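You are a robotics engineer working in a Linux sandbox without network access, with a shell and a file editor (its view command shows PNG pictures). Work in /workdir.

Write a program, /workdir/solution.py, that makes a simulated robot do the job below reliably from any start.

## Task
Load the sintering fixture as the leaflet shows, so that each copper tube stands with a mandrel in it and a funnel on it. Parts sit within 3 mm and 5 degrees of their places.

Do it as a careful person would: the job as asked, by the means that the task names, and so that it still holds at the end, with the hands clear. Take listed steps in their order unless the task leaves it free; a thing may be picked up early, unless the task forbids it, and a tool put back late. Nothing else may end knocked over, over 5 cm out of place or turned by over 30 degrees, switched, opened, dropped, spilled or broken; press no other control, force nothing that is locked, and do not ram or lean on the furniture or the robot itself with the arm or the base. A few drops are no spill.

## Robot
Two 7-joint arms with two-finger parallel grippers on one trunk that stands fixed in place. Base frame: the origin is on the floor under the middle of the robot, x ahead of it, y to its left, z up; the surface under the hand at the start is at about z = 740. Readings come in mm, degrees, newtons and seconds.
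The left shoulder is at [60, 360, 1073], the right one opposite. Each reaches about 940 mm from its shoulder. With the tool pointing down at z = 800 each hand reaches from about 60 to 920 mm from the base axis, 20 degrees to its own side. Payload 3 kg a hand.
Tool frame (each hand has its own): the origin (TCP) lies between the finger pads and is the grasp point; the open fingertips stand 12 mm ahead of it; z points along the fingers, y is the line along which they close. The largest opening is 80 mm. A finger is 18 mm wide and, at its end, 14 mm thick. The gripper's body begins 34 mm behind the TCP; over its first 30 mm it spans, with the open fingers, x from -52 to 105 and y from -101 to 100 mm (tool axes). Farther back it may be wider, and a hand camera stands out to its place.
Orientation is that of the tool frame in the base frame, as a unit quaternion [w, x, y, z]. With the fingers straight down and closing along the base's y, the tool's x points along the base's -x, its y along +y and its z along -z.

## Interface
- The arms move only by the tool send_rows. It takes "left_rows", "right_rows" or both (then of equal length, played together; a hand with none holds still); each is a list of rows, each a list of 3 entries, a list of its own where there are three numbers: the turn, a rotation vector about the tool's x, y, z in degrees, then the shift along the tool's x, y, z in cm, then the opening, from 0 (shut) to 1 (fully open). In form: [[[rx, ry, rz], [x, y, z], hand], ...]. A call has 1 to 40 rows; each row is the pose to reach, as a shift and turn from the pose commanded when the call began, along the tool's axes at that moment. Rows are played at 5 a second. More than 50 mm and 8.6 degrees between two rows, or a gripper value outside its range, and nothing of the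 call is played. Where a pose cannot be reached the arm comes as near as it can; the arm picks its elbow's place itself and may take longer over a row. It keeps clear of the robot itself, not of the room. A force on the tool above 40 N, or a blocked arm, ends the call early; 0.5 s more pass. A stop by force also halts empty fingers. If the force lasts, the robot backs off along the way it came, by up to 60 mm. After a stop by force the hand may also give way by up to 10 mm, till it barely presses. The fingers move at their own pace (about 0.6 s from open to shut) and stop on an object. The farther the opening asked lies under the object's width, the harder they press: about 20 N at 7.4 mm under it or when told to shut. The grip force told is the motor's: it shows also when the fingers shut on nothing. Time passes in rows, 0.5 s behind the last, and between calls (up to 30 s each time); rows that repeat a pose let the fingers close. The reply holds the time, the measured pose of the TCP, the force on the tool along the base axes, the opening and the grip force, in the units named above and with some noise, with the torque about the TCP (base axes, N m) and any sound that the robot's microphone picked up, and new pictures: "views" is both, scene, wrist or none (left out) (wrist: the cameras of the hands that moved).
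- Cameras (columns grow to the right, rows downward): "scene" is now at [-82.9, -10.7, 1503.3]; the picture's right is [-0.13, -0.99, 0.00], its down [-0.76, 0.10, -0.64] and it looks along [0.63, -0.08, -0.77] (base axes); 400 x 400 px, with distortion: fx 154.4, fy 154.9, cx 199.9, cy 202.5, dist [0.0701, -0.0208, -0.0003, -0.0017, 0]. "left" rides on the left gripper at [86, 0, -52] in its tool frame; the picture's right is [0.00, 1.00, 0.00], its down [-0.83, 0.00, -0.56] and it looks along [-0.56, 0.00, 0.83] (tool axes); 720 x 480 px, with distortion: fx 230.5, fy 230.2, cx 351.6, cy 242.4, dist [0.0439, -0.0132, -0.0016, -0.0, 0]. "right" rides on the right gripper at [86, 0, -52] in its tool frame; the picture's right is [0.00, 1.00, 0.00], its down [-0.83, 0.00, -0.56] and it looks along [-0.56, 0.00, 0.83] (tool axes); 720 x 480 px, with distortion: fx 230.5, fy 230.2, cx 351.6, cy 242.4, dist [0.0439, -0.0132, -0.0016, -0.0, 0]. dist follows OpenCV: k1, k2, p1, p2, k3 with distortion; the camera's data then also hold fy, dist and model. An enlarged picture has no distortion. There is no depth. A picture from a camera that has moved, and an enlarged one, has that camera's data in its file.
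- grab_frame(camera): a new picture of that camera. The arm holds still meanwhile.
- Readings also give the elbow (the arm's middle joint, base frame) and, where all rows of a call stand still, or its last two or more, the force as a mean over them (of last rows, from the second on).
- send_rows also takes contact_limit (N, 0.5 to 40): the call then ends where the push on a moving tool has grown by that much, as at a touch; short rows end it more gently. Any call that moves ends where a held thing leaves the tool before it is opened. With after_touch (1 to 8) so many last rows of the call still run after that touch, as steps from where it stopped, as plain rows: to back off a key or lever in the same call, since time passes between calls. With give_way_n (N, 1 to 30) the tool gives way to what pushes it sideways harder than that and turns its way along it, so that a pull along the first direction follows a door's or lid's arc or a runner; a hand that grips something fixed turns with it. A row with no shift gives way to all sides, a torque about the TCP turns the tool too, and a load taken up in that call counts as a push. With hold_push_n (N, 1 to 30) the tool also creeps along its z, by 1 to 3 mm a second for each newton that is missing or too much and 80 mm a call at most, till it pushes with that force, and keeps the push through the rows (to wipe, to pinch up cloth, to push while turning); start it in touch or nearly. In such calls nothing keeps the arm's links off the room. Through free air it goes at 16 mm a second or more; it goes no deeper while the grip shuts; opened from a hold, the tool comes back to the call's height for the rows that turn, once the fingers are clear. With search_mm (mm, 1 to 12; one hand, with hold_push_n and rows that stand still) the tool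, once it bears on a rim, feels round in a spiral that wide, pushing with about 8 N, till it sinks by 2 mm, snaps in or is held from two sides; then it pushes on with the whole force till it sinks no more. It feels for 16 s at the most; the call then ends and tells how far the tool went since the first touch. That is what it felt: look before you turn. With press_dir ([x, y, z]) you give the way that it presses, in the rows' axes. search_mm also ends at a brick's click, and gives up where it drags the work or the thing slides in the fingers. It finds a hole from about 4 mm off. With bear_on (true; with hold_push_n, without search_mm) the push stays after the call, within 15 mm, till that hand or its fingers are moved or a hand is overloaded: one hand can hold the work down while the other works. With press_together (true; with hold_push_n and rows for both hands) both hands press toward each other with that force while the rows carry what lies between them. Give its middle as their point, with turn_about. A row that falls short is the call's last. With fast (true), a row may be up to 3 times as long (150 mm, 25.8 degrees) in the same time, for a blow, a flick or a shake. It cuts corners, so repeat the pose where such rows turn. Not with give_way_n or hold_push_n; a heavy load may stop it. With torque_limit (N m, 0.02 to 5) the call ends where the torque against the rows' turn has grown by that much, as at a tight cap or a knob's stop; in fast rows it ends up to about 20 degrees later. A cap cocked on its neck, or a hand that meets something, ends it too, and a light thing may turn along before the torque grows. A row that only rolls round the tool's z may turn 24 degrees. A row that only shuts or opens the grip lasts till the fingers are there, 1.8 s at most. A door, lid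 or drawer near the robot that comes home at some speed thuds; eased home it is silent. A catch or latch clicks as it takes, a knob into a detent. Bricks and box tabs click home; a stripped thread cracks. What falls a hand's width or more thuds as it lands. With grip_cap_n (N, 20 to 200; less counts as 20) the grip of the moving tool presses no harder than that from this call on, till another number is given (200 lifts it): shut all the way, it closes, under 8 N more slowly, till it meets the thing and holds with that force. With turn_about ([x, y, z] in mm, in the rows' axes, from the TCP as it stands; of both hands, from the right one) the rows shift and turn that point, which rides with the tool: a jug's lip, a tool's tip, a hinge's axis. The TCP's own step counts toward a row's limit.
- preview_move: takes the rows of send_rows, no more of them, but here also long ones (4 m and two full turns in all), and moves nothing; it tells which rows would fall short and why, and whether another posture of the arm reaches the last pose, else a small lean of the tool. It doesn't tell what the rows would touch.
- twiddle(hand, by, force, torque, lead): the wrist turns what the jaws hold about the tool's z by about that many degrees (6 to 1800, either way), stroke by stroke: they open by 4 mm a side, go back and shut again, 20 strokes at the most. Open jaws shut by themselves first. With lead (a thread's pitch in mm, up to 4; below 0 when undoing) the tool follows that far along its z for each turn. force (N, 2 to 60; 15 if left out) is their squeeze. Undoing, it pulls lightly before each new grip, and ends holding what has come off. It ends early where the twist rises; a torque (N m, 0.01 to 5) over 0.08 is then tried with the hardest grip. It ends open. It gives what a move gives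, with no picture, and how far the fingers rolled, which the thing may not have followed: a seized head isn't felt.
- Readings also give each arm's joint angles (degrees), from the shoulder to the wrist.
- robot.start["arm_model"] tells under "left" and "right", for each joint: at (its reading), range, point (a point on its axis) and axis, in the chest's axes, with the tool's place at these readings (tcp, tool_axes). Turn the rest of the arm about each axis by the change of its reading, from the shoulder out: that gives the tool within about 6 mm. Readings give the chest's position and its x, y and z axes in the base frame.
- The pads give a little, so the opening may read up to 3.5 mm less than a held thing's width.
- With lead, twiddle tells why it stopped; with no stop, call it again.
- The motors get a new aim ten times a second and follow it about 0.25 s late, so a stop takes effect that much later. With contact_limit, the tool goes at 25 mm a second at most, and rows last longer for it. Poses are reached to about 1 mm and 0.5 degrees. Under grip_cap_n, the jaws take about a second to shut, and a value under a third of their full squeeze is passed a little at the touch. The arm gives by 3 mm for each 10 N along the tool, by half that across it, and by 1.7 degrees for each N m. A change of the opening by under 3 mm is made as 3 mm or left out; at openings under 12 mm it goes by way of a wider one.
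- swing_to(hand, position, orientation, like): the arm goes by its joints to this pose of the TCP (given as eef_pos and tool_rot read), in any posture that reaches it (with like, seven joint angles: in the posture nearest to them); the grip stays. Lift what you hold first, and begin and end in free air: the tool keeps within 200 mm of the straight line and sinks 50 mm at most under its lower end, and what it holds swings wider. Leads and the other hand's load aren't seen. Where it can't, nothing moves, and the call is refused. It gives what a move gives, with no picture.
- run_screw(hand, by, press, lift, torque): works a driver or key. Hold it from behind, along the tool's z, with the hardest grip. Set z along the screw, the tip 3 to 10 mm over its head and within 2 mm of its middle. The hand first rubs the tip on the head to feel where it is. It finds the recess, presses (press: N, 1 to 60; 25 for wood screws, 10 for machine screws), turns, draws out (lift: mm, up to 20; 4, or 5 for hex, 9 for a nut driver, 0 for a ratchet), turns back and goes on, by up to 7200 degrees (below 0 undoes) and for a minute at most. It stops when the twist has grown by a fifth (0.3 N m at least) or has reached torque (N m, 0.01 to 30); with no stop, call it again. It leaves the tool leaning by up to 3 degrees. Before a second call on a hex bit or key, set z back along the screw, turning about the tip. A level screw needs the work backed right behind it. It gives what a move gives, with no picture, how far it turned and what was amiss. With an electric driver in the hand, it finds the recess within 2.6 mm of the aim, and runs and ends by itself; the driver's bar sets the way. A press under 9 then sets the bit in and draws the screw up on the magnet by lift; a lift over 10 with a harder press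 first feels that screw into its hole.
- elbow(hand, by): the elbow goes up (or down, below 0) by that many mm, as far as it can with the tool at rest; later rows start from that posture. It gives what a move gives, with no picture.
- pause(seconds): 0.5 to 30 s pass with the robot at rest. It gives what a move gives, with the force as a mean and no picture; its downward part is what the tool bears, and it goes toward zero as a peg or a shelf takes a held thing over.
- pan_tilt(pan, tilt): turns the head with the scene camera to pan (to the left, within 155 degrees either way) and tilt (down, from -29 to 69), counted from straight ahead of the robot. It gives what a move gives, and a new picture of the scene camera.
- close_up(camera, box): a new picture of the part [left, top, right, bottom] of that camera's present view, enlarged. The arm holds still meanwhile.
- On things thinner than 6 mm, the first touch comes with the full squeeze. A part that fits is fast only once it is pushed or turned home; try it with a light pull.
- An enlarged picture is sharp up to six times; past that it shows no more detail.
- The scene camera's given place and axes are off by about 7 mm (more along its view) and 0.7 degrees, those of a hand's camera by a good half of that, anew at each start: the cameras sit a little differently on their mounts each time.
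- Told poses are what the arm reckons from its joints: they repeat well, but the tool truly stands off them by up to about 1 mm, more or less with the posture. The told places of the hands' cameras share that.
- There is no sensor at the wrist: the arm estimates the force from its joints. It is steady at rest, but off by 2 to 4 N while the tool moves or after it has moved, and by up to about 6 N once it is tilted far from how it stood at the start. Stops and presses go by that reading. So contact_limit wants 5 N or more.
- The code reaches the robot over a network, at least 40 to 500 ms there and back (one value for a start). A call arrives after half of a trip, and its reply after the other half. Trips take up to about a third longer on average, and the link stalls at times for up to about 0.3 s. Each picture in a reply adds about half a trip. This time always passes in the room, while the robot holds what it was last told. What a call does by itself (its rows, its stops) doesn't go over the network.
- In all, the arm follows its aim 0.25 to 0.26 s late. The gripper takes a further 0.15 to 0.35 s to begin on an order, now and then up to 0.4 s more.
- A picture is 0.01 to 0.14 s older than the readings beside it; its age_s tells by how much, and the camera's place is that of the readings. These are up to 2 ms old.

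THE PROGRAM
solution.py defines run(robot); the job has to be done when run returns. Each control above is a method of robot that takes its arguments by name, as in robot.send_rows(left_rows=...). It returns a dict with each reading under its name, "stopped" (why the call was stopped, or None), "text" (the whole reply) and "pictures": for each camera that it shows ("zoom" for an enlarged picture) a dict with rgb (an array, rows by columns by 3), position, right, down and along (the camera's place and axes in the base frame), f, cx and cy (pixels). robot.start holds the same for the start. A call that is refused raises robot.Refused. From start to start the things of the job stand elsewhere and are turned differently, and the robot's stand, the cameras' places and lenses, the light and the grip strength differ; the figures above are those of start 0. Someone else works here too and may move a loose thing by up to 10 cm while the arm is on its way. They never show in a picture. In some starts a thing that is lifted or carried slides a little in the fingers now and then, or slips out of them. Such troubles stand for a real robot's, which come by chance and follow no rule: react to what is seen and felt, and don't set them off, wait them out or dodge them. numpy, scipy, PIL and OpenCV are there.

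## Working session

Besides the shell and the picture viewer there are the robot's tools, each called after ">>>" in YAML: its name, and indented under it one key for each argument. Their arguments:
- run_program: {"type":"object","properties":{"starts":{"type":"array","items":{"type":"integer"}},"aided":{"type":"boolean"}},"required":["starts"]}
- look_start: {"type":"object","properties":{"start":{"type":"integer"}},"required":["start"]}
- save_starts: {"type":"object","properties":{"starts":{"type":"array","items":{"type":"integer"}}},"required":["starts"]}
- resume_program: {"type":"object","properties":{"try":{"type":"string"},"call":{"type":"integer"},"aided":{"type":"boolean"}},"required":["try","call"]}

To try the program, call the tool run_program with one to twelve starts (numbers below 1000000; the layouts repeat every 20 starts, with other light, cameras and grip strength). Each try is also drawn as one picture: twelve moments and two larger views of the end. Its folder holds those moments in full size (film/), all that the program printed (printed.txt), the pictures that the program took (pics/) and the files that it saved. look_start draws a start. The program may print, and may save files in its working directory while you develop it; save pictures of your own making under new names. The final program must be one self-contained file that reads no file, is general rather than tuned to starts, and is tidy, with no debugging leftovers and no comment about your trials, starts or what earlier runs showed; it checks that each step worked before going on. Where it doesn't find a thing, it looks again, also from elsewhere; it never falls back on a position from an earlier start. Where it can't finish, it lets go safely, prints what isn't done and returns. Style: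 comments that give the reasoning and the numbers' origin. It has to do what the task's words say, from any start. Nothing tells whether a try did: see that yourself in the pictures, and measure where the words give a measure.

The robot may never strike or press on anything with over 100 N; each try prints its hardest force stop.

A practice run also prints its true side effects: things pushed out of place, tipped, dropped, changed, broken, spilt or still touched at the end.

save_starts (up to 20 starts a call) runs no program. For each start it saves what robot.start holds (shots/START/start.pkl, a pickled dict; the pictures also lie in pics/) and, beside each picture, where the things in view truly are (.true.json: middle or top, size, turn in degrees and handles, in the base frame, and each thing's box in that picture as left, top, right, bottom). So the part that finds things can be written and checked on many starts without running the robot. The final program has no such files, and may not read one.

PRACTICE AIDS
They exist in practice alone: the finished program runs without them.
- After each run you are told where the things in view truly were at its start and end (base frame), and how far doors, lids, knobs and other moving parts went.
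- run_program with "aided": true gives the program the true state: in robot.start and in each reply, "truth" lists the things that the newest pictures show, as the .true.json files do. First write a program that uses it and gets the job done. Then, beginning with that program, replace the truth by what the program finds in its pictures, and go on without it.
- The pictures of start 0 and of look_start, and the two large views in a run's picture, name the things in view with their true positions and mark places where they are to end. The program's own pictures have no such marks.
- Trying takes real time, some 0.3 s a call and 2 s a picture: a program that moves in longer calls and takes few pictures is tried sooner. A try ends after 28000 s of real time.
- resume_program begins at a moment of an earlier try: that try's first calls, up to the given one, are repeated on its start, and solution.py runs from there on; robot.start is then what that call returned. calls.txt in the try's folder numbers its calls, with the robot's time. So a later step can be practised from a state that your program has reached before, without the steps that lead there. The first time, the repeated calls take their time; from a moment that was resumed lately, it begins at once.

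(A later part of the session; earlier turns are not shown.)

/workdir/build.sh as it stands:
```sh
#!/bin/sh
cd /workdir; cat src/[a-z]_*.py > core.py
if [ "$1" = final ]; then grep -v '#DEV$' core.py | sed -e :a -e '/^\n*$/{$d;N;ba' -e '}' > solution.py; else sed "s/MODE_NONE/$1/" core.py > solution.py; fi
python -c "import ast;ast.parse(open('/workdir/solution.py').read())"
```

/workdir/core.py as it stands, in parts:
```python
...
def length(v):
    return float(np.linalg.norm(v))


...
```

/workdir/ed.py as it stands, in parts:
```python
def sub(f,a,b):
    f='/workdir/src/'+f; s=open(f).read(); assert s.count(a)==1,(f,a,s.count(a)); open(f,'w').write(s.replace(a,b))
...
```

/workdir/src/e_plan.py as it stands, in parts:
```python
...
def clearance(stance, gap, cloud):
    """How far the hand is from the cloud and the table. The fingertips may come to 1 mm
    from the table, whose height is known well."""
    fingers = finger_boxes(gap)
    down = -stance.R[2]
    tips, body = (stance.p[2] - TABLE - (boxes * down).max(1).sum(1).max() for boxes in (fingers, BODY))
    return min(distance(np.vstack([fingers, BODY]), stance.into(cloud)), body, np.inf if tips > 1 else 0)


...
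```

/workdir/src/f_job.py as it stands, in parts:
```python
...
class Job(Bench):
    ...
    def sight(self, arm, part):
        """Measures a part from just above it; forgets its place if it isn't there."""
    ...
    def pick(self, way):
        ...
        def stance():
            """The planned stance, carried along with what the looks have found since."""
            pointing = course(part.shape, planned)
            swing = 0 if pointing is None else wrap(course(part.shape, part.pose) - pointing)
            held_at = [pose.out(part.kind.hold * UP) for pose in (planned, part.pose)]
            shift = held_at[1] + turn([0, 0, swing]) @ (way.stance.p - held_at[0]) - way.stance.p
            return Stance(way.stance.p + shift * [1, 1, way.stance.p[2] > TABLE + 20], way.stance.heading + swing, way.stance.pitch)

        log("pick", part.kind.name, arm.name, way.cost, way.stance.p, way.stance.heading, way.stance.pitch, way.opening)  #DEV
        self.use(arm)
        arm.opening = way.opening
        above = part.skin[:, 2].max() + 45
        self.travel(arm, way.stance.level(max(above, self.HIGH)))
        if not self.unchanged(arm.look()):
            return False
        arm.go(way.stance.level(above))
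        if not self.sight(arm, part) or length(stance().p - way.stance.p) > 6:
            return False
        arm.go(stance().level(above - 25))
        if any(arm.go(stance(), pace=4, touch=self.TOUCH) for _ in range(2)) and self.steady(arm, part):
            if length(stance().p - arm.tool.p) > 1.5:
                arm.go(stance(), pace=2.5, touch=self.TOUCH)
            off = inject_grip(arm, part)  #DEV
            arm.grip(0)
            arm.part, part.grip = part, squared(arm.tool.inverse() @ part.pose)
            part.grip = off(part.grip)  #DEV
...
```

```bash
cd /workdir && ls runs | tr '\n' ' '; echo; cat exp4.py; for r in runs/02[1-9]* runs/03*; do echo "== $r"; head -c 1500 $r/printed.txt; done | head -c 14000
```

```text
002_start0 003_start0 004_start0 005_start0 006_start0 007_start0 008_start1 008_start10 008_start12 008_start13 008_start14 008_start2 008_start3 008_start6 008_start7 008_start9 009_start0 010_start0 011_start0 011_start1 011_start12 011_start15 011_start2 011_start3 011_start4 011_start5 011_start6 011_start7 011_start8 011_start9 012_start0 012_start12 012_start15 012_start2 012_start3 012_start9 013_start13 013_start17 013_start19 013_start4 013_start6 014_start0 015_start12 015_start13 015_start15 015_start19 015_start9 016_start12 017_start12 018_start21 018_start25 018_start27 018_start28 018_start30 019_start31 019_start34 019_start36 019_start38 020_start31 020_start34 020_start36 020_start38 021_start34 022_start34 023_start34 024_start34 025_start34 026_start34 027_start21 028_start38 029_start34 030_start34 031_start34 032_start34 033_start34 
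import numpy as np, cv2
from scipy.spatial.transform import Rotation as Ro
TWIST=0; PLAN=[(0,1.3)]*8+[(1.3,0)]*6+[(-1.3,0)]*6+[(0,0)]*6+[(0,-1.3)]*6; SEED=2; P0=[-0.6,0.2,0]
def run(robot):
    H="left" if robot.start["left_finger_gap"]<45 else "right"; O="right" if H=="left" else "left"
    S={"r":robot.start}; rng=np.random.default_rng(SEED); out=[]
    def pose():
        w,*q=S["r"][H+"_tool_rot"]; return np.array(S["r"][H+"_eef_pos"]),Ro.from_quat([*q,w])
    p0,R0=pose(); p0=p0+P0
    def send(rows,name,**k):
        r=S["r"]=robot.send_rows(**{H+"_rows":rows},**k)
        if r["stopped"] and "as much as was asked" not in r["stopped"]: out.append("!"+name)
        return r
    def go(ps,R,o,name,**k):
        p,Rn=pose(); return send([[(Rn.inv()*R).as_rotvec(degrees=True).tolist(),(Rn.inv().apply(np.array(s)-p)/10).tolist(),o/80] for s in ps],name,**k)
    def stay(o,name): return send([[[0,0,0],[0,0,0],o/80]]*2,name)
    def truth(name,level):
        T=robot.grab_frame(camera=O)["truth"]; T=T["things"] if isinstance(T,dict) else T
        P,B=[t for t in T if t["name"]=="ceramic post"],[t for t in T if t["name"]=="guide bar"]
        if len(P)<2 or not B or any(abs(t["centre"][2]-791)>1 for t in P) or (level and abs(B[0]["centre"][2]-819)>1):
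            out.append(f"WRECK {name} {[(t['centre'],t['tilt']) for t in P+B]}"); raise StopIteration
        y=np.array([t["yaw"] for t in P]); spin=abs((y-S.get("y",y)+180)%360-180).max(); S["y"]=y
        return f"{spin:.0f}"
    Z=np.array([0,0,1.0]); truth("start",1); g=p0
    try:
      for k,d in enumerate(PLAN):
        d=np.r_[d,0]; s=0; R=R0
        go([p0+Z*h for h in((3,8,16,25) if k or not TWIST else (25,))],R0,0,"up"); go([p0+d+Z*25]*2,R,0,"aside"); p,R=pose()
        # s: height over the shoulders at which it lets go; 0 presses
        r=go([p-Z*h for h in (np.arange(2.46,32.1,2.46) if s==0 else np.r_[np.linspace(2,25-s,9),25-s])],R,0,"down",contact_limit=7.0)
        if r[H+"_eef_pos"][2]-p0[2]>s+4: out.append("miss"); continue
        e=np.array(r[H+"_eef_pos"])-g; out.append(f"({e[0]:.1f},{e[1]:.1f})"); stay(50,"open"); out.append(truth("open",1))
        go([p0]*2,R0,50,"back"); g=np.array(stay(0,"shut")[H+"_eef_pos"])
    except StopIteration: pass
    print(" ".join(out))
== runs/021_start34
== runs/022_start34
== runs/023_start34
[611.0, -50.5, 826.9] [1.3, 0.8, 0.0] [-0.1, 0.3, 0.15]
[611.0, -50.6, 826.9] [0.1, 1.2, 1.4] [-0.2, 0.22, 0.02]
[611.2, -50.7, 827.1] [-0.5, 2.5, -0.5] [-0.09, 0.08, 0.08] .9]
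stops so far: 1, the hardest at 40 N
stopped in row 1 (left hand): the force on the tool passed its limit at 40 N (the readings are from after the stop); the commanded pose is now the measured one
== runs/024_start34
30 [611.0, -50.6, 826.9] [0.9, 0.5, 0.1] [0.06, 0.24, 0.16] 35.7 36.9 None
34 [611.0, -50.6, 826.9] [1.1, 0.9, -0.7] [-0.06, 0.33, 0.14] 36.0 18.7 None
38 [611.0, -50.5, 826.7] [2.0, 2.5, -0.2] [-0.18, 0.26, 0.12] 38.1 0.1 None
50 [611.2, -50.3, 826.7] [2.1, 2.6, -0.4] [-0.19, 0.27, 0.12] 50.1 0.0 None
== runs/025_start34
[([610.0, 45.0, 791.0], 146.0, 0), ([610.0, -145.0, 791.0], -169.0, 0), ([611.0, -50.0, 819.0], 90.0, 0)]
[610.8, -50.0, 828.3] [0.9, 0.5, -2.0] 35.7 
[([610.0, 45.0, 791.0], 146.0, 0), ([610.0, -145.0, 791.0], -169.0, 0), ([611.0, -50.0, 821.0], 90.0, 0)]
[610.9, -50.3, 829.0] [0.8, 1.9, -1.0] 49.8 
[([610.0, 45.0, 791.0], 146.0, 0), ([610.0, -145.0, 791.0], -169.0, 0), ([610.0, -50.0, 819.0], 90.0, 0)]
== runs/026_start34
1:0 1:WRECK [ 0.3 -0.4  0. ] -0.3 [[610.0, 43.0, 791.0], [12452.0, 7498.0, -59978.0], [610.0, -52.0, 807.0]]
== runs/027_start21
[-70. -40.] 0:1 0:1 0:0 0:0 0:0 0:1 0:0 0:0 0:1 0:0 0:WRECK [ 0.2 -0.6  0. ] -0.2 [[12551.0, 8601.0, -59978.0], [710.0, 143.0, 791.0], [710.0, 48.0, 803.0]]
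== runs/028_start38
[ -18. -169.] 0:0 0:0 0:0 0:0 0:1 0:0 0:1 0:0 0:0 0:1 0:1 0:1 0:0 0:0 0:0 0:0 0:0 0:0 0:0 0:1
== runs/029_start34
1/157 miss WRECK held [([610.0, 45.0, 791.0], 0), ([12452.0, 7498.0, -59978.0], 2), ([611.0, -58.0, 828.0], 5)]
== runs/030_start34
twisted 14[ 146. -155.] 1/1 WRECK open [([610.0, 43.0, 791.0], 3), ([12451.0, 7497.0, -59978.0], 1), ([608.0, -52.0, 804.0], 10)]
== runs/031_start34
Traceback (most recent call last):
  File "solution.py", line 26, in run
    R0=Ro.from_euler("z",-90,degrees=True)*Ro.from_quat([0,1,0,0]); go([p0+Z*2,p0,p0],R0,50,"level")
                                                                    ~~^^^^^^^^^^^^^^^^^^^^^^^^^^^^^^
  File "solution.py", line 15, in go
    p,Rn=pose(); return send([[(Rn.inv()*R).as_rotvec(degrees=True).tolist(),(Rn.inv().apply(np.array(s)-p)/10).tolist(),o/80] for s in ps],name,**k)
                        ~~~~^^^^^^^^^^^^^^^^^^^^^^^^^^^^^^^^^^^^^^^^^^^^^^^^^^^^^^^^^^^^^^^^^^^^^^^^^^^^^^^^^^^^^^^^^^^^^^^^^^^^^^^^^^^^^^^^^^^^^^^^^
  File "solution.py", line 11, in send
    r=S["r"]=robot.send_rows(**{H+"_rows":rows},**k)
             ~~~~~~~~~~~~~~~^^^^^^^^^^^^^^^^^^^^^^^^
Refused: row 1 steps farther than a row can; nothing moved
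== runs/032_start34
p0 p0 p0 p0 p0 p0 p0 p0 p0 p0 g0 g0 g0 g0 g0 g0 g0 WRECK grip [([611.0, 46.0, 792.0], 3), ([12451.0, 7497.0, -59978.0], 1), ([598.0, -46.0, 836.0], 10)]
== runs/033_start34
(0.5,0.0) !open WRECK open [([612.0, 45.0, 791.0], 3), ([608.0, -145.0, 791.0], 3), ([610.0, -50.0, 821.0], 4)]
```

```bash
cd /workdir && ls runs/033_start34 runs/033_start34/film runs/033_start34/pics; tail -5 runs/033_start34/calls.txt; cat an.py; cat lg.sh; cat ed.py
```

```text
runs/033_start34:
calls.txt
film
film.png
pics
printed.txt
solution.py

runs/033_start34/film:
00_264s.png
01_264s.png
02_264s.png
03_264s.png
04_264s.png
05_264s.png
06_275s.png
07_275s.png
08_275s.png
09_275s.png
10_275s.png
11_275s.png

runs/033_start34/pics:
162_right.json
162_right.png
167_right.json
167_right.png
136 268.9 s send_rows
137 270.0 s send_rows
138 273.3 s send_rows
139 274.4 s send_rows
140 274.6 s grab_frame
"""Noteworthy log lines of runs."""
import sys,glob,re,numpy as np
for f in sorted(glob.glob(f'/workdir/runs/{sys.argv[1]}*/log.txt')):
    L=open(f).read().split('\n')[:-1]; print('==',f.split('/')[-2], L[-1].split()[:2]); kind=''; lows={}; prev=''; picked=False
    for l in L:
        w=l[10:].split(); v=[np.array(m.split(),float) for m in re.findall(r'\[([-\d. ]+)\]',l)]; bad=False
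        if w[0]=='pick': kind=w[1]; picked=True; bad=float(l.split('[')[0].split()[-1])>4.5
        if w[0] in('SLIPPED','DRIFT','STOP','shift','DROP'): bad=True
        if w[0] in('found','stand') and picked and not l[10:].startswith('  '): bad=True
        if w[0]=='hand':
            bad=w[1]=='SLID'; lows.setdefault('hand',[]).append(max(float(x) for x in re.findall(r'\] (\d\.\d\d)',l))); lows.setdefault('side',[]).append(v[-1][-1]/100)
        if w[0]=='down': bad=not -2<float(w[1])<2.5
        if w[0]=='check': bad=prev=='check'
        if w[0]=='put': bad=prev in('down','hand','put','tube')
        if w[0]=='swing': bad=np.linalg.norm(v[0])>3
        if w[0] in('sight','steady','check','last'): lows.setdefault(w[0],[]).append(float(w[-1]))
        if w[0] in('sight','steady'): bad=np.linalg.norm(v[0])>(4 if w[0]=='sight' else 2.5) or float(w[-1])<.45
        if w[0]=='seat': lows.setdefault('seat',[]).append(float(w[-1]))
        if bad: print(' ',kind[:4],l[:4],l[10:125].strip())
        if w[0] not in('swing','DRIFT'): prev=w[0]
    print('  min',' '.join(f'{k} {min(x):.2f}' for k,x in lows.items()))
#!/bin/sh
# lg.sh run from to
grep -v "stand?\|loose?\|still?\| cal \|DRIFT\| seat \|  stand \|tube top\|  last" runs/$1/log.txt | awk -v a=${2:-0} -v b=${3:-9999} '$1>=a && $1<=b' | awk '{$2=""; print}' | cut -c1-120
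def sub(f,a,b):
    f='/workdir/src/'+f; s=open(f).read(); assert s.count(a)==1,(f,a,s.count(a)); open(f,'w').write(s.replace(a,b))
def between(f,a,b,new):
    f='/workdir/src/'+f; s=open(f).read(); assert s.count(a)==1,(f,a,s.count(a)); i=s.index(a); j=s.index(b,i); open(f,'w').write(s[:i]+new+s[j:])
```

```bash
cd /workdir && grep -n "guide bar" -A14 runs/020_start34/log.txt | sed -n 1,60p; sed -n 120,140p runs/020_start34/calls.txt | cut -c1-220
```

```text
21: 46    69   loose? guide bar [468.2 -47.7 745.6] 0.00 130.33 0.79 0.79
22: 46    69   loose? guide bar [455.5 -32.7 745.7] 0.00 130.33 0.48 0.48
23: 46    69   loose? guide bar [482.4 -64.4 745.6] 0.00 130.35 0.46 0.46
24: 46    69 found guide bar [468.2 -47.7 745.6] 0.00 0.79
25- 46    69   loose? funnel [491.8 -377.4 765.0] 0.00 None 0.51 0.51
26- 46    69   loose? funnel [584.9 -336.6 765.0] 0.00 None 0.53 0.53
27- 46    69   loose? funnel [498.3 -445.7 764.9] 0.00 None 0.44 0.44
28- 46    69 found funnel [584.9 -336.6 765.0] 0.00 0.53
29- 46    69 found funnel [491.8 -377.4 765.0] 0.00 0.51
30- 46    69 found funnel [498.3 -445.7 764.9] 0.00 0.44
31- 46    69 pick post right 0.84 [482.7 186.6 808.9] 45.00 0.00 32
32- 48    98   still? [606.1 182.1 739.9] 0.79 0.77 0.76
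33- 48    98   still? [470.6 168.2 739.9] 1.00 0.97 0.69
34- 50   100   stand [0.6 -0.1 0.3] 0.77
35- 50   100   sight [-0.0 -0.0 0.1] 0.78
36- 53   105   steady [-0.3 -0.1 0.1] 0.08 0.76
37- 54   107   grip 17.70 [0.5 0.0 57.3] [-1.7 0.6 2.3]
38- 56   112 DROP post [446.4 400.4 801.0] [-36.9 214.0 -53.3]
--
83:113   226 pick guide bar left 1.29 [468.2 -47.7 754.8] -49.67 -12.00 50
84-116   238   swing right [0.0 0.2 0.1]
85-118   242   swing left [0.5 -0.8 -0.2]
86-120   246   still? [468.2 -47.7 739.6] 1.00 0.86 0.81
87-120   246   still? [584.9 -336.6 740.0] 0.87 0.61 0.57
88-122   248   sight [0.1 0.3 0.7] 0.00 0.82 0.82
89-125   252   steady [-0.2 -0.0 0.3] 0.00 0.82
90-126   254   grip 35.70 [-2.7 -0.0 14.4] [0.2 1.5 1.5]
91-127   256  put 0.00 0.77 -89.94 -11.82
92-132   261   seat [-0.3 0.1 0.2] 0.70 [0.5 -0.1 0.7] 0.74
93-132   261   hand  [0.0 -0.0 -0.1] 0.71 [0.0 -0.0 -0.1] 0.71 [72.2 75.2 64.8]
94-134   267   down 0.08 [0.2 -0.2 0.1] [0.4 0.6 1.0]
95-137   270   check [3.2 0.7 0.7] 0.85 0.30 0.30
96-139   273   check [0.7 -1.5 12.3] 0.25 0.20 0.20
97-141   277   check [1.7 -1.3 -4.1] 0.37 0.17 0.17
98:147   286   loose? guide bar [536.4 191.0 746.0] 0.00 42.42 0.17 0.09
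99:147   286   loose? guide bar [831.5 -553.1 746.0] 0.00 94.76 0.26 0.08
100:147   286   loose? guide bar [392.9 180.9 746.0] 0.00 147.25 0.50 0.15
101:155   302   loose? guide bar [426.9 143.1 746.1] 0.00 56.75 0.18 0.09
102:155   302   loose? guide bar [561.0 157.0 746.2] 0.00 142.69 0.19 0.08
103:155   302   loose? guide bar [525.9 191.5 746.1] 0.00 41.84 0.21 0.08
104-158   313   swing left [-0.3 -0.3 0.0]
105-160   317   swing right [0.4 0.9 -0.0]
106-171   337   swing right [-0.2 1.0 0.1]
107-173   340   swing left [0.3 -0.5 0.1]
108:177   346   loose? guide bar [547.3 163.0 746.0] 0.00 143.98 0.18 0.07
109:177   346   loose? guide bar [485.7 -393.3 746.0] 0.00 96.55 0.17 0.10
110:177   346   loose? guide bar [592.8 -415.4 746.0] 0.00 7.15 0.07 0.02
111-180   355   swing left [0.1 -0.2 -0.3]
112-182   359   swing right [0.4 0.3 -0.4]
113-197   385   swing right [-0.2 0.1 -0.2]
114-199   389   swing left [0.4 -0.7 0.2]
115:203   395   loose? guide bar [496.6 -406.8 746.0] 0.00 96.03 0.14 0.11
116-206   403   swing left [-0.1 -0.2 0.0]
120 246.5 s grab_frame
121 248.4 s send_rows
122 248.6 s close_up
123 250.1 s send_rows
124 252.0 s send_rows
125 252.2 s close_up
126 254.0 s send_rows
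127 255.7 s send_rows
128 258.6 s send_rows
129 258.8 s close_up
130 260.8 s send_rows
131 261.0 s close_up
132 261.3 s close_up
133 263.8 s send_rows
134 267.1 s send_rows
135 268.4 s send_rows
136 269.7 s send_rows
137 269.9 s close_up
138 272.6 s send_rows
139 272.8 s close_up
140 276.6 s send_rows
```

View /workdir/runs/033_start34/film.png

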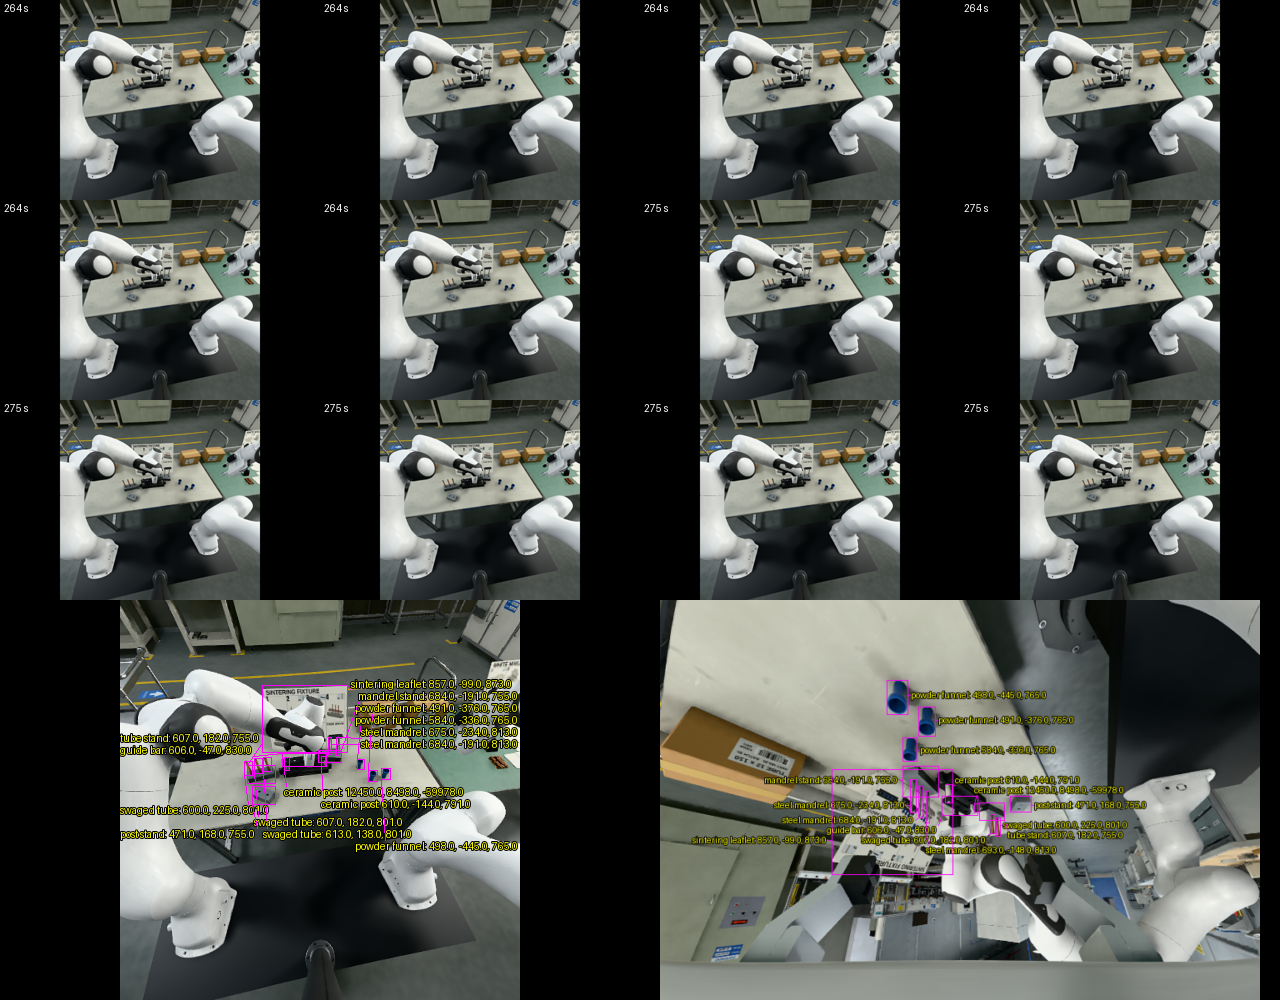

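```bash
cd /workdir && python - <<'E'
from ed import *
sub('e_plan.py','''    """How far the hand is from the cloud and the table. The fingertips may come to 1 mm
    from the table, whose height is known well."""''','''    """How far the hand is from the cloud and the table. The fingertips may come right down
    to the table, whose height is known well; a touch stops them there."""''')
sub('e_plan.py','np.inf if tips > 1 else 0)','np.inf if tips > -2 else 0)')
sub('f_job.py','''        if not self.sight(arm, part) or length(stance().p - way.stance.p) > 6:
            return False''','''        if not self.sight(arm, part) or length(stance().p - way.stance.p) > 6 or abs(stance().heading - way.stance.heading) > 10:
            return False  # not where the plan had it: plan again''')
E
sh build.sh && sh lg.sh 020_start38 200 420 | tail -70
```

```text
201  steady [0.5 -0.5 -0.4] 88.57 0.78
202  grip 10.90 [72.7 -0.0 66.0] [1.0 -1.3 -2.0]
203  put 48.00 4.19 -105.00 52.62
209  hand [-0.3 -0.4 0.3] 0.65 [-0.9 -0.4 0.7] 0.65 [61.5 73.2 59.2]
211  down 0.91 [0.6 -0.1 0.9] [0.0 -1.1 0.0]
214  check [-0.1 -0.0 0.9] 0.55 0.57 0.57
214  pick mandrel right 2.38 [653.8 -331.5 865.6] 90.00 12.00 21
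217  swing left [-0.2 -0.1 0.1]
219  swing right [0.0 -0.1 -0.1]
223  sight [-0.0 1.3 0.1] 0.83
226  steady [-0.2 -0.0 1.5] 0.63 0.80
228  grip 7.10 [26.2 -0.0 117.0] [-0.5 0.9 0.8]
229  put 48.00 1.60 75.00 12.46
234  hand [-0.9 0.4 0.1] 0.62 [-0.8 0.4 0.2] 0.62 [59.4 61.9 66.1]
237  down 1.44 [1.2 0.2 1.4] [-0.6 0.0 0.7]
240  check [0.2 -0.1 2.3] 0.10 0.78 0.78
240  pick mandrel right 1.26 [643.1 -287.5 866.0] -30.00 0.00 21
244  sight [1.4 -0.8 0.0] 0.87
247  steady [-0.0 -0.0 1.3] 0.76 0.85
248  grip 6.40 [1.8 -0.0 118.8] [-0.4 -0.4 1.5]
249  put 0.00 1.17 15.00 0.76
254  hand [0.2 0.2 0.5] 0.73 [0.1 0.2 0.9] 0.74 [71.3 72.6 77.7]
257  down 0.22 [0.2 0.1 0.2] [-0.3 0.3 1.7]
260  check [-0.1 0.1 0.9] 0.18 0.82 0.82
260  pick mandrel right 0.96 [632.4 -246.0 866.2] 15.00 0.00 21
264  sight [1.0 0.4 0.1] 0.82
267  steady [-0.0 0.1 0.9] 0.53 0.83
268  grip 7.10 [1.7 -0.0 118.9] [-0.5 1.5 1.8]
270  DROP mandrel [742.4 -282.8 853.8] [109.3 -37.6 -57.8]
271  SLIPPED [742.5 -283.1 854.0] [110.0 -37.1 -12.2] 19.20 []
279  stand mandrel 1.02 [643.3 -288.7 740.8] 0
279  found mandrel [740.6 -280.6 742.6] 89.55 0.66
279  pick mandrel right 10.65 [758.2 -306.5 755.8] -55.78 -24.00 21
283  sight [81.0 -112.5 -0.5] 89.42 0.51 0.51
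283  shift mandrel 3.02 inf [483.3 -489.8 743.5]
283  pick mandrel right 3.02 [711.7 -241.3 753.2] 126.90 0.00 21
287  sight [-85.4 121.3 -1.3] 89.12 0.49 0.49
287  pick mandrel right 7.12 [767.6 -313.9 755.8] -54.71 -24.00 21
291  sight [4.2 -12.2 -0.8] 88.49 0.61 0.61
291  pick mandrel right 8.06 [760.3 -308.2 755.8] -54.17 -24.00 21
295  sight [78.3 -108.8 -0.1] 88.11 0.56 0.56
295  shift mandrel 2.68 inf [483.3 -489.8 743.5]
295  pick mandrel right 2.68 [711.3 -239.1 753.2] 125.39 0.00 21
299  sight [-80.0 117.2 0.4] 89.09 0.52 0.52
299  pick mandrel right 7.89 [758.2 -300.1 755.8] -54.51 -24.00 21
303  sight [79.7 -117.0 0.3] 89.21 0.56 0.56
303  shift mandrel 2.92 inf [483.3 -489.8 743.5]
303  pick mandrel right 2.92 [711.1 -238.8 753.2] 125.37 0.00 21
307  sight [-3.3 10.1 -1.1] 89.32 0.54 0.54
307  shift mandrel 3.68 inf [483.3 -489.8 743.5]
307  pick mandrel right 3.68 [707.7 -228.8 753.2] 125.40 0.00 21
311  sight [-78.5 106.0 -0.6] 89.16 0.61 0.61
314  swing right [-0.4 0.5 -0.3]
```

>>> run_program:
  starts: [14,54,11,16,18]

```text
start 14: the program ran to its end; ended at 823 s after 423 calls; force stops 0; side effects: none; picture: runs/034_start14/film.png
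truly, at the start (base frame, mm): ceramic post middle [484.0, 186.0, 792.0], turned -124.0 degrees; ceramic post middle [459.0, 149.0, 792.0], turned -124.0 degrees; guide bar middle [469.0, -48.0, 746.0], turned 130.0 degrees; swaged tube middle [600.0, 225.0, 801.0], turned -81.0 degrees; swaged tube middle [607.0, 182.0, 801.0], turned -81.0 degrees; swaged tube middle [613.0, 138.0, 801.0], turned -81.0 degrees; steel mandrel middle [693.0, -148.0, 813.0], turned -102.0 degrees; steel mandrel middle [684.0, -191.0, 813.0], turned -102.0 degrees; steel mandrel middle [675.0, -234.0, 813.0], turned -102.0 degrees; powder funnel middle [584.0, -336.0, 765.0], turned -97.0 degrees; powder funnel middle [491.0, -376.0, 765.0], turned 13.0 degrees; powder funnel middle [498.0, -445.0, 765.0], turned -64.0 degrees; post stand middle [471.0, 168.0, 755.0], turned -124.0 degrees; tube stand middle [607.0, 182.0, 755.0], turned -81.0 degrees; mandrel stand middle [684.0, -191.0, 755.0], turned -102.0 degrees; sintering leaflet middle [857.0, -99.0, 873.0], turned -94.0 degrees
truly, at the end (base frame, mm): ceramic post middle [610.0, -145.0, 791.0], turned -169.0 degrees; ceramic post middle [610.0, 45.0, 791.0], turned -124.0 degrees; guide bar middle [610.0, -50.0, 819.0], turned 90.0 degrees; swaged tube middle [610.0, -98.0, 803.0], turned -94.0 degrees; swaged tube middle [610.0, -50.0, 803.0], turned -82.0 degrees; swaged tube middle [610.0, -2.0, 803.0], turned -82.0 degrees; steel mandrel middle [609.0, -2.0, 823.0], turned -101.0 degrees; steel mandrel middle [609.0, -51.0, 824.0], turned -88.0 degrees; powder funnel middle [610.0, -99.0, 850.0], turned -39.0 degrees; powder funnel middle [440.0, -64.0, 765.0], turned 121.0 degrees; powder funnel middle [611.0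, -50.0, 850.0], turned 25.0 degrees
Not finished: a funnel can't be found. Not put in: 1 x funnel.

start 54: the program ran to its end; ended at 563 s after 300 calls; force stops 0; side effects: none; picture: runs/034_start54/film.png
truly, at the start (base frame, mm): ceramic post middle [484.0, 186.0, 792.0], turned -124.0 degrees; ceramic post middle [459.0, 149.0, 792.0], turned -124.0 degrees; guide bar middle [469.0, -48.0, 746.0], turned 130.0 degrees; swaged tube middle [600.0, 225.0, 801.0], turned -81.0 degrees; swaged tube middle [607.0, 182.0, 801.0], turned -81.0 degrees; swaged tube middle [613.0, 138.0, 801.0], turned -81.0 degrees; steel mandrel middle [693.0, -148.0, 813.0], turned -102.0 degrees; steel mandrel middle [684.0, -191.0, 813.0], turned -102.0 degrees; steel mandrel middle [675.0, -234.0, 813.0], turned -102.0 degrees; powder funnel middle [584.0, -335.0, 765.0], turned -97.0 degrees; powder funnel middle [491.0, -376.0, 765.0], turned 13.0 degrees; powder funnel middle [498.0, -445.0, 765.0], turned -64.0 degrees; mandrel stand middle [684.0, -190.0, 755.0], turned -102.0 degrees; tube stand middle [607.0, 182.0, 755.0], turned -81.0 degrees; post stand middle [471.0, 168.0, 755.0], turned -124.0 degrees; sintering leaflet middle [857.0, -99.0, 873.0], turned -94.0 degrees
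truly, at the end (base frame, mm): ceramic post middle [610.0, -145.0, 791.0], turned 161.0 degrees; ceramic post middle [610.0, 45.0, 791.0], turned -124.0 degrees; guide bar middle [610.0, -50.0, 819.0], turned 90.0 degrees; swaged tube middle [610.0, -98.0, 803.0], turned -97.0 degrees; swaged tube middle [610.0, -50.0, 803.0], turned -82.0 degrees; swaged tube middle [610.0, -2.0, 803.0], turned -82.0 degrees; steel mandrel middle [610.0, -99.0, 823.0], turned -98.0 degrees; steel mandrel middle [610.0, -2.0, 824.0], turned -100.0 degrees; steel mandrel middle [609.0, -51.0, 823.0], turned -89.0 degrees; powder funnel middle [610.0, -98.0, 850.0], turned -38.0 degrees; powder funnel middle [610.0, -3.0, 850.0], turned 73.0 degrees; powder funnel middle [610.0, -51.0, 850.0], turned 13.0 degrees
The fixture is loaded.

start 11: the program ran to its end; ended at 664 s after 362 calls; force stops 0; side effects: none; picture: runs/034_start11/film.png
truly, at the start (base frame, mm): ceramic post middle [590.0, 266.0, 792.0], turned -116.0 degrees; ceramic post middle [571.0, 227.0, 792.0], turned -116.0 degrees; guide bar middle [492.0, 77.0, 746.0], turned 93.0 degrees; swaged tube middle [721.0, 287.0, 801.0], turned -87.0 degrees; swaged tube middle [724.0, 243.0, 801.0], turned -87.0 degrees; swaged tube middle [726.0, 199.0, 801.0], turned -87.0 degrees; steel mandrel middle [667.0, -175.0, 813.0], turned -60.0 degrees; steel mandrel middle [688.0, -213.0, 813.0], turned -60.0 degrees; steel mandrel middle [710.0, -251.0, 813.0], turned -60.0 degrees; powder funnel middle [492.0, -128.0, 765.0], turned -81.0 degrees; powder funnel middle [582.0, -274.0, 765.0], turned -177.0 degrees; powder funnel middle [568.0, -145.0, 765.0], turned 119.0 degrees; mandrel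 stand middle [688.0, -213.0, 755.0], turned -60.0 degrees; post stand middle [580.0, 247.0, 755.0], turned -116.0 degrees; tube stand middle [724.0, 243.0, 755.0], turned -87.0 degrees; sintering leaflet middle [946.0, 53.0, 873.0], turned -100.0 degrees
truly, at the end (base frame, mm): ceramic post middle [660.0, -95.0, 791.0], turned -56.0 degrees; ceramic post middle [660.0, 95.0, 791.0], turned 168.0 degrees; guide bar middle [660.0, 0.0, 819.0], turned 90.0 degrees; swaged tube middle [660.0, -48.0, 803.0], turned -117.0 degrees; swaged tube middle [660.0, 0.0, 803.0], turned -73.0 degrees; swaged tube middle [659.0, 48.0, 803.0], turned -74.0 degrees; steel mandrel middle [660.0, 0.0, 823.0], turned -48.0 degrees; steel mandrel middle [660.0, -48.0, 824.0], turned -31.0 degrees; steel mandrel middle [659.0, 48.0, 823.0], turned -15.0 degrees; powder funnel middle [660.0, 0.0, 850.0], turned -96.0 degrees; powder funnel middle [661.0, -47.0, 850.0], turned -106.0 degrees; powder funnel middle [659.0, 47.0, 850.0], turned 90.0 degrees
The fixture is loaded.

start 16: the program ran to its end; ended at 743 s after 330 calls; force stops 0; side effects: none; picture: runs/034_start16/film.png
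truly, at the start (base frame, mm): ceramic post middle [540.0, 385.0, 792.0], turned -72.0 degrees; ceramic post middle [554.0, 344.0, 792.0], turned -72.0 degrees; guide bar middle [507.0, 159.0, 746.0], turned -141.0 degrees; swaged tube middle [734.0, 350.0, 801.0], turned -115.0 degrees; swaged tube middle [716.0, 310.0, 801.0], turned -115.0 degrees; swaged tube middle [697.0, 270.0, 801.0], turned -115.0 degrees; steel mandrel middle [594.0, -103.0, 813.0], turned -59.0 degrees; steel mandrel middle [617.0, -140.0, 813.0], turned -59.0 degrees; steel mandrel middle [640.0, -178.0, 813.0], turned -59.0 degrees; powder funnel middle [733.0, -17.0, 765.0], turned 0.0 degrees; powder funnel middle [504.0, -354.0, 765.0], turned 39.0 degrees; powder funnel middle [772.0, -161.0, 765.0], turned 129.0 degrees; post stand middle [547.0, 364.0, 755.0], turned -72.0 degrees; mandrel stand middle [617.0, -140.0, 755.0], turned -59.0 degrees; tube stand middle [716.0, 310.0, 755.0], turned -115.0 degrees
truly, at the end (base frame, mm): ceramic post middle [660.0, 145.0, 791.0], turned -102.0 degrees; ceramic post middle [660.0, -45.0, 791.0], turned -146.0 degrees; guide bar middle [660.0, 50.0, 819.0], turned -90.0 degrees; swaged tube middle [660.0, 50.0, 803.0], turned -160.0 degrees; swaged tube middle [660.0, 98.0, 803.0], turned -159.0 degrees; swaged tube middle [660.0, 2.0, 803.0], turned -131.0 degrees; steel mandrel middle [659.0, 99.0, 823.0], turned -41.0 degrees; steel mandrel middle [660.0, 2.0, 823.0], turned -45.0 degrees; steel mandrel middle [660.0, 49.0, 823.0], turned -14.0 degrees; powder funnel middle [660.0, 49.0, 850.0], turned 90.0 degrees; powder funnel middle [660.0, 2.0, 850.0], turned 114.0 degrees; powder funnel middle [660.0, 98.0, 850.0],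 turned 158.0 degrees; post stand middle [547.0, 364.0, 755.0], turned -72.0 degrees
The fixture is loaded.

start 18: the program ran to its end; ended at 562 s after 307 calls; force stops 0; side effects: none; picture: runs/034_start18/film.png
truly, at the start (base frame, mm): ceramic post middle [635.0, 301.0, 792.0], turned -93.0 degrees; ceramic post middle [633.0, 258.0, 792.0], turned -93.0 degrees; guide bar middle [542.0, 117.0, 746.0], turned -37.0 degrees; swaged tube middle [748.0, 296.0, 801.0], turned -75.0 degrees; swaged tube middle [760.0, 253.0, 801.0], turned -75.0 degrees; swaged tube middle [771.0, 211.0, 801.0], turned -75.0 degrees; steel mandrel middle [631.0, -246.0, 813.0], turned -75.0 degrees; steel mandrel middle [643.0, -289.0, 813.0], turned -75.0 degrees; steel mandrel middle [654.0, -331.0, 813.0], turned -75.0 degrees; powder funnel middle [624.0, -175.0, 765.0], turned 28.0 degrees; powder funnel middle [600.0, -94.0, 765.0], turned 69.0 degrees; powder funnel middle [532.0, -126.0, 765.0], turned -156.0 degrees; post stand middle [634.0, 280.0, 755.0], turned -93.0 degrees; tube stand middle [760.0, 253.0, 755.0], turned -75.0 degrees; mandrel stand middle [643.0, -289.0, 755.0], turned -75.0 degrees
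truly, at the end (base frame, mm): ceramic post middle [710.0, -145.0, 791.0], turned -18.0 degrees; ceramic post middle [710.0, 45.0, 791.0], turned -93.0 degrees; guide bar middle [710.0, -50.0, 819.0], turned -90.0 degrees; swaged tube middle [710.0, -50.0, 803.0], turned -60.0 degrees; swaged tube middle [710.0, -98.0, 803.0], turned -30.0 degrees; swaged tube middle [710.0, -2.0, 803.0], turned -90.0 degrees; steel mandrel middle [710.0, -98.0, 823.0], turned -75.0 degrees; steel mandrel middle [709.0, -51.0, 823.0], turned -30.0 degrees; steel mandrel middle [711.0, -3.0, 823.0], turned -92.0 degrees; powder funnel middle [710.0, -50.0, 850.0], turned 28.0 degrees; powder funnel middle [710.0, -98.0, 850.0], turned 84.0 degrees; powder funnel middle [710.0, -2.0, 850.0], turned -171.0 degrees
The fixture is loaded.
```

```bash
cd /workdir && python an.py 034; grep -n "" runs/034_start14/log.txt | awk -F: '$1>=1' | sed -n '/pick funnel/,$p' | cut -d: -f2 | cut -c1-110 | grep -v "swing\|still" | head -90
```

```text
== 034_start11 ['362', '664']
  post  65  hand SLID [-1.4 0.4 -0.0] 0.35 [0.8 0.5 -4.1] 0.61 [59.4 59.3 66.8]
  post  86  down 14.73 [-0.0 0.2 14.7] [0.6 1.6 -1.0]
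  post  87  put 95.00 0.71 -60.00 -12.33
  post  94  down 15.12 [0.3 -0.1 15.1] [0.3 2.0 0.3]
  post  95  put 95.00 0.79 -90.00 -11.97
  mand 225  STOP right [687.4 -213.0 911.7] stopped in row 5 (right hand): the held thing left the tool; the commanded pose is
  mand 225  SLIPPED [687.4 -213.0 911.7] [0.1 0.1 45.4] 0.00 []
  mand 233  stand mandrel 1.34 [686.9 -213.2 740.4] 2
  funn 330  STOP right [581.3 -273.6 830.7] stopped in row 5 (right hand): the held thing left the tool; the commanded pose is
  funn 330  SLIPPED [581.3 -273.6 830.7] [0.0 0.9 44.7] 2.60 []
  funn 338  found funnel [574.4 -272.8 764.9] 0.00 0.49
  min sight 0.49 steady 0.66 seat 0.54 hand 0.59 side 0.46 check 0.66 last 0.78
== 034_start14 ['423', '822']
  post  67  check [-1.4 0.4 2.5] 0.24 0.69 0.69
  funn 248  down 31.79 [1.3 -0.1 31.8] [-0.5 0.5 -1.6]
  funn 281  STOP right [491.0 -376.6 831.6] stopped in row 5 (right hand): the held thing left the tool; the commanded pose is
  funn 281  SLIPPED [491.0 -376.6 831.6] [-0.4 2.7 45.6] 0.00 []
  funn 289  found funnel [474.9 -341.5 752.8] 81.66 0.58
  funn 289  shift funnel 4.02 inf [450.0 29.1 751.9]
  funn 299  STOP right [453.1 -56.5 835.3] stopped in row 22 (right hand): the held thing left the tool; the commanded pose is
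  funn 299  SLIPPED [453.1 -56.5 835.3] [-21.4 264.1 79.5] 0.00 []
  funn 315  found funnel [449.7 -62.9 754.9] 84.05 0.27
  funn 315  pick funnel left 5.60 [429.0 -65.8 757.1] -172.21 -36.00 48
  funn 328  found funnel [448.8 -69.1 755.3] 83.97 0.28
  funn 328  shift funnel 2.85 inf [450.0 29.1 751.9]
  funn 341  found funnel [449.1 -59.8 755.1] 84.10 0.29
  funn 354  found funnel [448.8 -69.1 755.3] 83.73 0.28
  funn 354  shift funnel 2.83 inf [450.0 29.1 751.9]
  funn 363  sight [-52.4 32.7 1.1] 85.26 0.25 0.25
  min sight 0.25 steady 0.59 seat 0.58 hand 0.61 side 0.54 check 0.64
== 034_start16 ['330', '743']
    46  shift funnel 1.98 2.13 [444.1 -70.6 740.0]
  min sight 0.62 steady 0.69 seat 0.61 hand 0.66 side 0.56 check 0.73 last 0.79
== 034_start18 ['307', '562']
  min sight 0.75 steady 0.68 seat 0.62 hand 0.58 side 0.54 check 0.73 last 0.78
== 034_start54 ['300', '563']
  post  62  down 15.47 [0.7 0.0 15.5] [-0.7 1.8 -1.0]
  post  63  put -95.00 0.89 -30.00 -0.37
  mand 192  hand SLID [0.6 0.1 0.2] 0.52 [0.3 0.1 -18.9] 0.73 [76.5 67.9 77.4]
  min sight 0.72 steady 0.66 seat 0.63 hand 0.66 side 0.66 check 0.68 last 0.73
232   412 pick funnel right 1.41 [585.0 -338.0 786.0] 0.00 -12.00 48
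236   423   sight [-0.5 2.1 -0.1] 0.00 0.78 0.78
239   427   steady [-0.3 0.3 0.8] 0.00 0.76
240   429   grip 33.00 [-9.7 0.0 44.9] [-1.2 0.1 -1.8]
241   431  put -48.00 0.88 60.00 -12.06
246   437   seat [-0.4 0.3 0.1] 0.58 [0.6 -0.3 0.9] 0.62
246   437   hand  [-0.4 0.3 0.2] 0.74 [-0.4 0.3 0.2] 0.74 [74.8 75.4 60.7]
246   437   tube top [0.3 1.1 0.0] 0.46
248   445   down 31.79 [1.3 -0.1 31.8] [-0.5 0.5 -1.6]
249   449   down 0.89 [0.6 0.1 0.9] [-1.1 0.6 -1.5]
252   452   check [-0.9 -1.4 0.9] 0.58 0.74 0.74
252   452 pick funnel right 2.04 [497.2 -447.2 785.9] -30.00 -12.00 48
256   461   sight [1.5 1.4 -0.1] 0.00 0.76 0.76
259   464   steady [-0.4 -0.1 0.8] 0.00 0.73
260   467   grip 33.60 [-9.2 -0.0 44.2] [-2.7 0.4 -0.8]
261   468  put 0.00 0.99 60.00 -11.97
266   475   seat [-1.2 -0.8 0.6] 0.53 [1.3 0.5 0.4] 0.60
266   475   hand  [0.1 0.5 0.1] 0.75 [0.1 0.5 0.0] 0.75 [76.7 76.1 63.2]
266   475   tube top [0.3 0.9 0.0] 0.55
268   486   down 0.22 [1.0 0.1 0.2] [-0.3 -0.5 -0.8]
271   488   check [-0.1 -0.6 0.8] 0.50 0.75 0.75
271   488 pick funnel right 1.93 [491.3 -379.3 786.0] 0.00 -12.00 48
275   494   sight [0.2 2.5 -0.1] 0.00 0.76 0.76
278   498   steady [-0.3 0.1 0.8] 0.00 0.75
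280   501   grip 32.60 [-8.7 -0.0 44.9] [-2.7 0.1 -0.1]
281   503 STOP right [491.0 -376.6 831.6] stopped in row 5 (right hand)
281   503 SLIPPED [491.0 -376.6 831.6] [-0.4 2.7 45.6] 0.00 []
289   515   loose? funnel [467.8 -338.7 765.0] 0.00 None 0.15 0.15
289   515   loose? funnel [455.9 -351.3 765.0] 0.00 None 0.19 0.15
289   515   loose? funnel [459.0 -327.5 754.8] 82.75 -15.38 0.18 0.15
289   515   loose? funnel [474.9 -341.3 752.9] 81.04 91.77 0.57 0.57
289   515   loose? funnel [474.9 -341.5 752.8] 81.66 91.39 0.58 0.58
289   515   loose? funnel [476.9 -321.9 754.5] 83.42 133.24 0.16 0.15
289   515   loose? funnel [488.6 -326.5 754.8] 85.56 -162.66 0.23 0.21
289   515   loose? funnel [469.4 -337.8 755.2] 83.86 -123.07 0.23 0.23
289   515   loose? funnel [473.3 -342.2 754.7] 87.97 -84.57 0.35 0.35
289   515   loose? funnel [459.2 -327.3 754.8] 82.83 -16.10 0.18 0.15
289   515   loose? funnel [459.4 -359.1 754.8] 82.84 26.27 0.13 0.11
289   515   loose? funnel [480.3 -346.0 755.3] 82.44 61.50 0.17 0.17
289   515   loose? funnel [474.9 -341.5 752.8] 81.97 91.20 0.58 0.58
289   515   loose? funnel [468.4 -342.5 754.6] 83.89 101.41 0.31 0.31
289   515   loose? funnel [486.6 -347.3 755.2] 84.37 -168.49 0.21 0.17
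289   515   loose? funnel [474.8 -342.9 755.0] 90.62 -97.05 0.29 0.29
289   515   loose? funnel [473.2 -342.6 755.0] 87.35 -85.84 0.34 0.34
289   515   loose? funnel [462.7 -358.8 754.4] 83.85 -56.80 0.18 0.12
289   515 found funnel [474.9 -341.5 752.8] 81.66 0.58
289   515 shift funnel 4.02 inf [450.0 29.1 751.9]
289   515 pick funnel right 4.02 [474.4 -320.7 755.9] -88.61 -24.00 48
293   531   sight [-0.7 -1.4 1.7] 83.33 0.67 0.67
296   536   steady [-0.1 0.3 1.2] 83.05 0.72
297   538   grip 33.00 [-43.3 -0.0 -14.7] [-1.7 0.7 -0.9]
298   539  put None 1.61 90.00 -23.89
299   544 STOP right [453.1 -56.5 835.3] stopped in row 22 (right hand)
299   544 SLIPPED [453.1 -56.5 835.3] [-21.4 264.1 79.5] 0.00 []
307   556   loose? funnel [434.4 -62.4 765.0] 0.00 None 0.24 0.24
307   556   loose? funnel [447.3 -61.3 754.4] 82.84 -2.96 0.18 0.18
307   556   loose? funnel [434.5 -53.3 754.3] 84.47 75.15 0.17 0.16
307   556   loose? funnel [434.5 -75.7 754.3] 82.98 93.13 0.21 0.18
307   556   loose? funnel [430.4 -76.8 754.6] 84.66 103.45 0.21 0.17
307   556   loose? funnel [446.5 -61.3 755.6] 84.44 -170.81 0.18 0.18
307   556   loose? funnel [446.1 -64.3 755.7] 83.92 -160.76 0.18 0.18
307   556   loose? funnel [435.9 -53.2 754.3] 82.87 -73.12 0.24 0.20
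307   556   loose? funnel [428.6 -59.0 755.1] 82.95 -56.92 0.17 0.16
315   574   loose? funnel [438.4 -58.9 765.0] 0.00 None 0.18 0.18
315   574   loose? funnel [428.4 -63.6 754.2] 84.70 14.50 0.16 0.16
315   574   loose? funnel [428.6 -71.7 754.3] 83.93 69.45 0.19 0.18
315   574   loose? funnel [434.4 -76.2 754.1] 82.03 89.35 0.22 0.21
315   574   loose? funnel [444.4 -75.6 753.6] 82.64 122.78 0.24 0.24
315   574   loose? funnel [449.7 -62.9 754.9] 84.05 -172.21 0.27 0.27
315   574   loose? funnel [451.0 -63.9 753.9] 82.54 -167.59 0.27 0.26
315   574   loose? funnel [435.5 -53.6 754.2] 82.26 -84.70 0.23 0.21
315   574   loose? funnel [433.3 -55.0 755.2] 83.08 -74.48 0.20 0.19
315   574 found funnel [449.7 -62.9 754.9] 84.05 0.27
315   574 pick funnel left 5.60 [429.0 -65.8 757.1] -172.21 -36.00 48
328   606   loose? funnel [437.6 -59.2 764.9] 0.00 None 0.22 0.22
328   606   loose? funnel [446.8 -66.4 755.3] 83.40 -20.91 0.22 0.22
328   606   loose? funnel [424.6 -67.4 754.5] 80.42 49.12 0.16 0.14
328   606   loose? funnel [435.1 -75.1 754.8] 82.01 92.67 0.22 0.20
328   606   loose? funnel [448.8 -69.1 755.3] 83.97 150.20 0.28 0.28
328   606   loose? funnel [448.8 -69.2 755.2] 83.89 151.67 0.28 0.28
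328   606   loose? funnel [432.8 -51.0 754.3] 81.84 -99.60 0.16 0.14
328   606   loose? funnel [434.3 -72.8 754.7] 82.78 -81.21 0.18 0.17
328   606   loose? funnel [446.9 -66.6 754.8] 84.12 -26.68 0.20 0.20
328   606   loose? funnel [446.9 -66.7 755.2] 83.55 -20.24 0.22 0.22
328   606   loose? funnel [462.4 -90.9 755.0] 84.62 73.06 0.14 0.08
328   606   loose? funnel [457.5 -91.6 754.3] 81.87 110.44 0.18 0.12
328   606   loose? funnel [449.2 -69.6 754.9] 82.07 150.58 0.28 0.28
328   606   loose? funnel [449.1 -69.5 754.9] 82.50 150.79 0.28 0.28
328   606   loose? funnel [450.9 -84.8 755.0] 83.75 -162.88 0.17 0.11
328   606   loose? funnel [456.0 -89.9 754.7] 84.54 -75.46 0.15 0.11
```

```bash
cd /workdir && ls runs/034_start14/pics | sed -n '/^30/p' | tr '\n' ' '; cat rv.py; grep -n "close_up\|grab" runs/034_start14/calls.txt | sed -n '/ 29[0-9] \|:30[0-9] \|:31[0-9] /p' | head -20
```

```text
300_zoom.json 300_zoom.png 302_zoom.json 302_zoom.png 303_zoom.json 303_zoom.png 308_zoom.json 308_zoom.png import sys,pickle,glob,cv2,numpy as np
import functools
@functools.lru_cache(None)
def rec(run): return pickle.load(open(f'/workdir/runs/{run}/rec.pkl','rb'))
import functools
@functools.lru_cache(None)
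def files(run):
    F=sorted((f for f in glob.glob(f'/workdir/runs/{run}/pics/*.png') if not f.split('/')[-1].startswith('000')),key=lambda f:int(f.split('/')[-1].split('_')[0]))
    N=[i for i,c in enumerate(rec(run)[1],1) for _ in c[2]['pictures']]
    assert len(F)==len(N),(len(F),len(N))
    return dict(zip(N,F))
def pic(run,n): return cv2.imread(files(run)[n])
def show(run,ns,out='v.png',cols=3,scale=1,dots=True):
    T=rec(run)[2]; ims=[]
    for n in ns:
        im=cv2.resize(pic(run,n)[:480,:720],None,fx=scale,fy=scale,interpolation=cv2.INTER_CUBIC); im=cv2.copyMakeBorder(im,0,int(480*scale)-im.shape[0],0,int(720*scale)-im.shape[1],0)
        for k,t in enumerate([t for t in T if t['n']==n]):
            if dots:
                for u in t['uv']: cv2.circle(im,tuple(np.rint(((u+.5)*scale-.5)*16).astype(int).tolist()),12,[(0,0,255),(0,255,0),(255,0,255)][k%3],-1,cv2.LINE_AA,4)
            cv2.putText(im,t['line'][:80],(3,14+14*k),0,.42,(0,255,255))
        ims.append(im)
    while len(ims)%cols: ims.append(ims[0]*0)
    cv2.imwrite(out,np.vstack([np.hstack(ims[i:i+cols]) for i in range(0,len(ims),cols)]))
def calls(run,a,b):
    for i,(name,k,r) in enumerate(rec(run)[1],1):
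        if a<=i<=b and name=='send_rows':
            h='left' if 'left_rows' in k else 'right'
            print(i,h,len(k[h+'_rows']),np.round(k[h+'_rows'][-1][1],1),k.get('contact_limit'),r[h+'_eef_pos'],r[h+'_wrist_force'],r[h+'_finger_gap'],r[h+'_joint angles'],(r['stopped'] or '')[:160])
if __name__=='__main__':
    if sys.argv[2]=='c': calls(sys.argv[1],int(sys.argv[3]),int(sys.argv[4]))
    else: show(sys.argv[1],[int(a) for a in sys.argv[2:]],cols=2 if len(sys.argv)<=6 else 3)
303:303 551.4 s grab_frame
305:305 553.8 s grab_frame
307:307 556.6 s grab_frame
309:309 564.2 s grab_frame
311:311 567.0 s grab_frame
313:313 570.6 s grab_frame
315:315 573.8 s grab_frame
```

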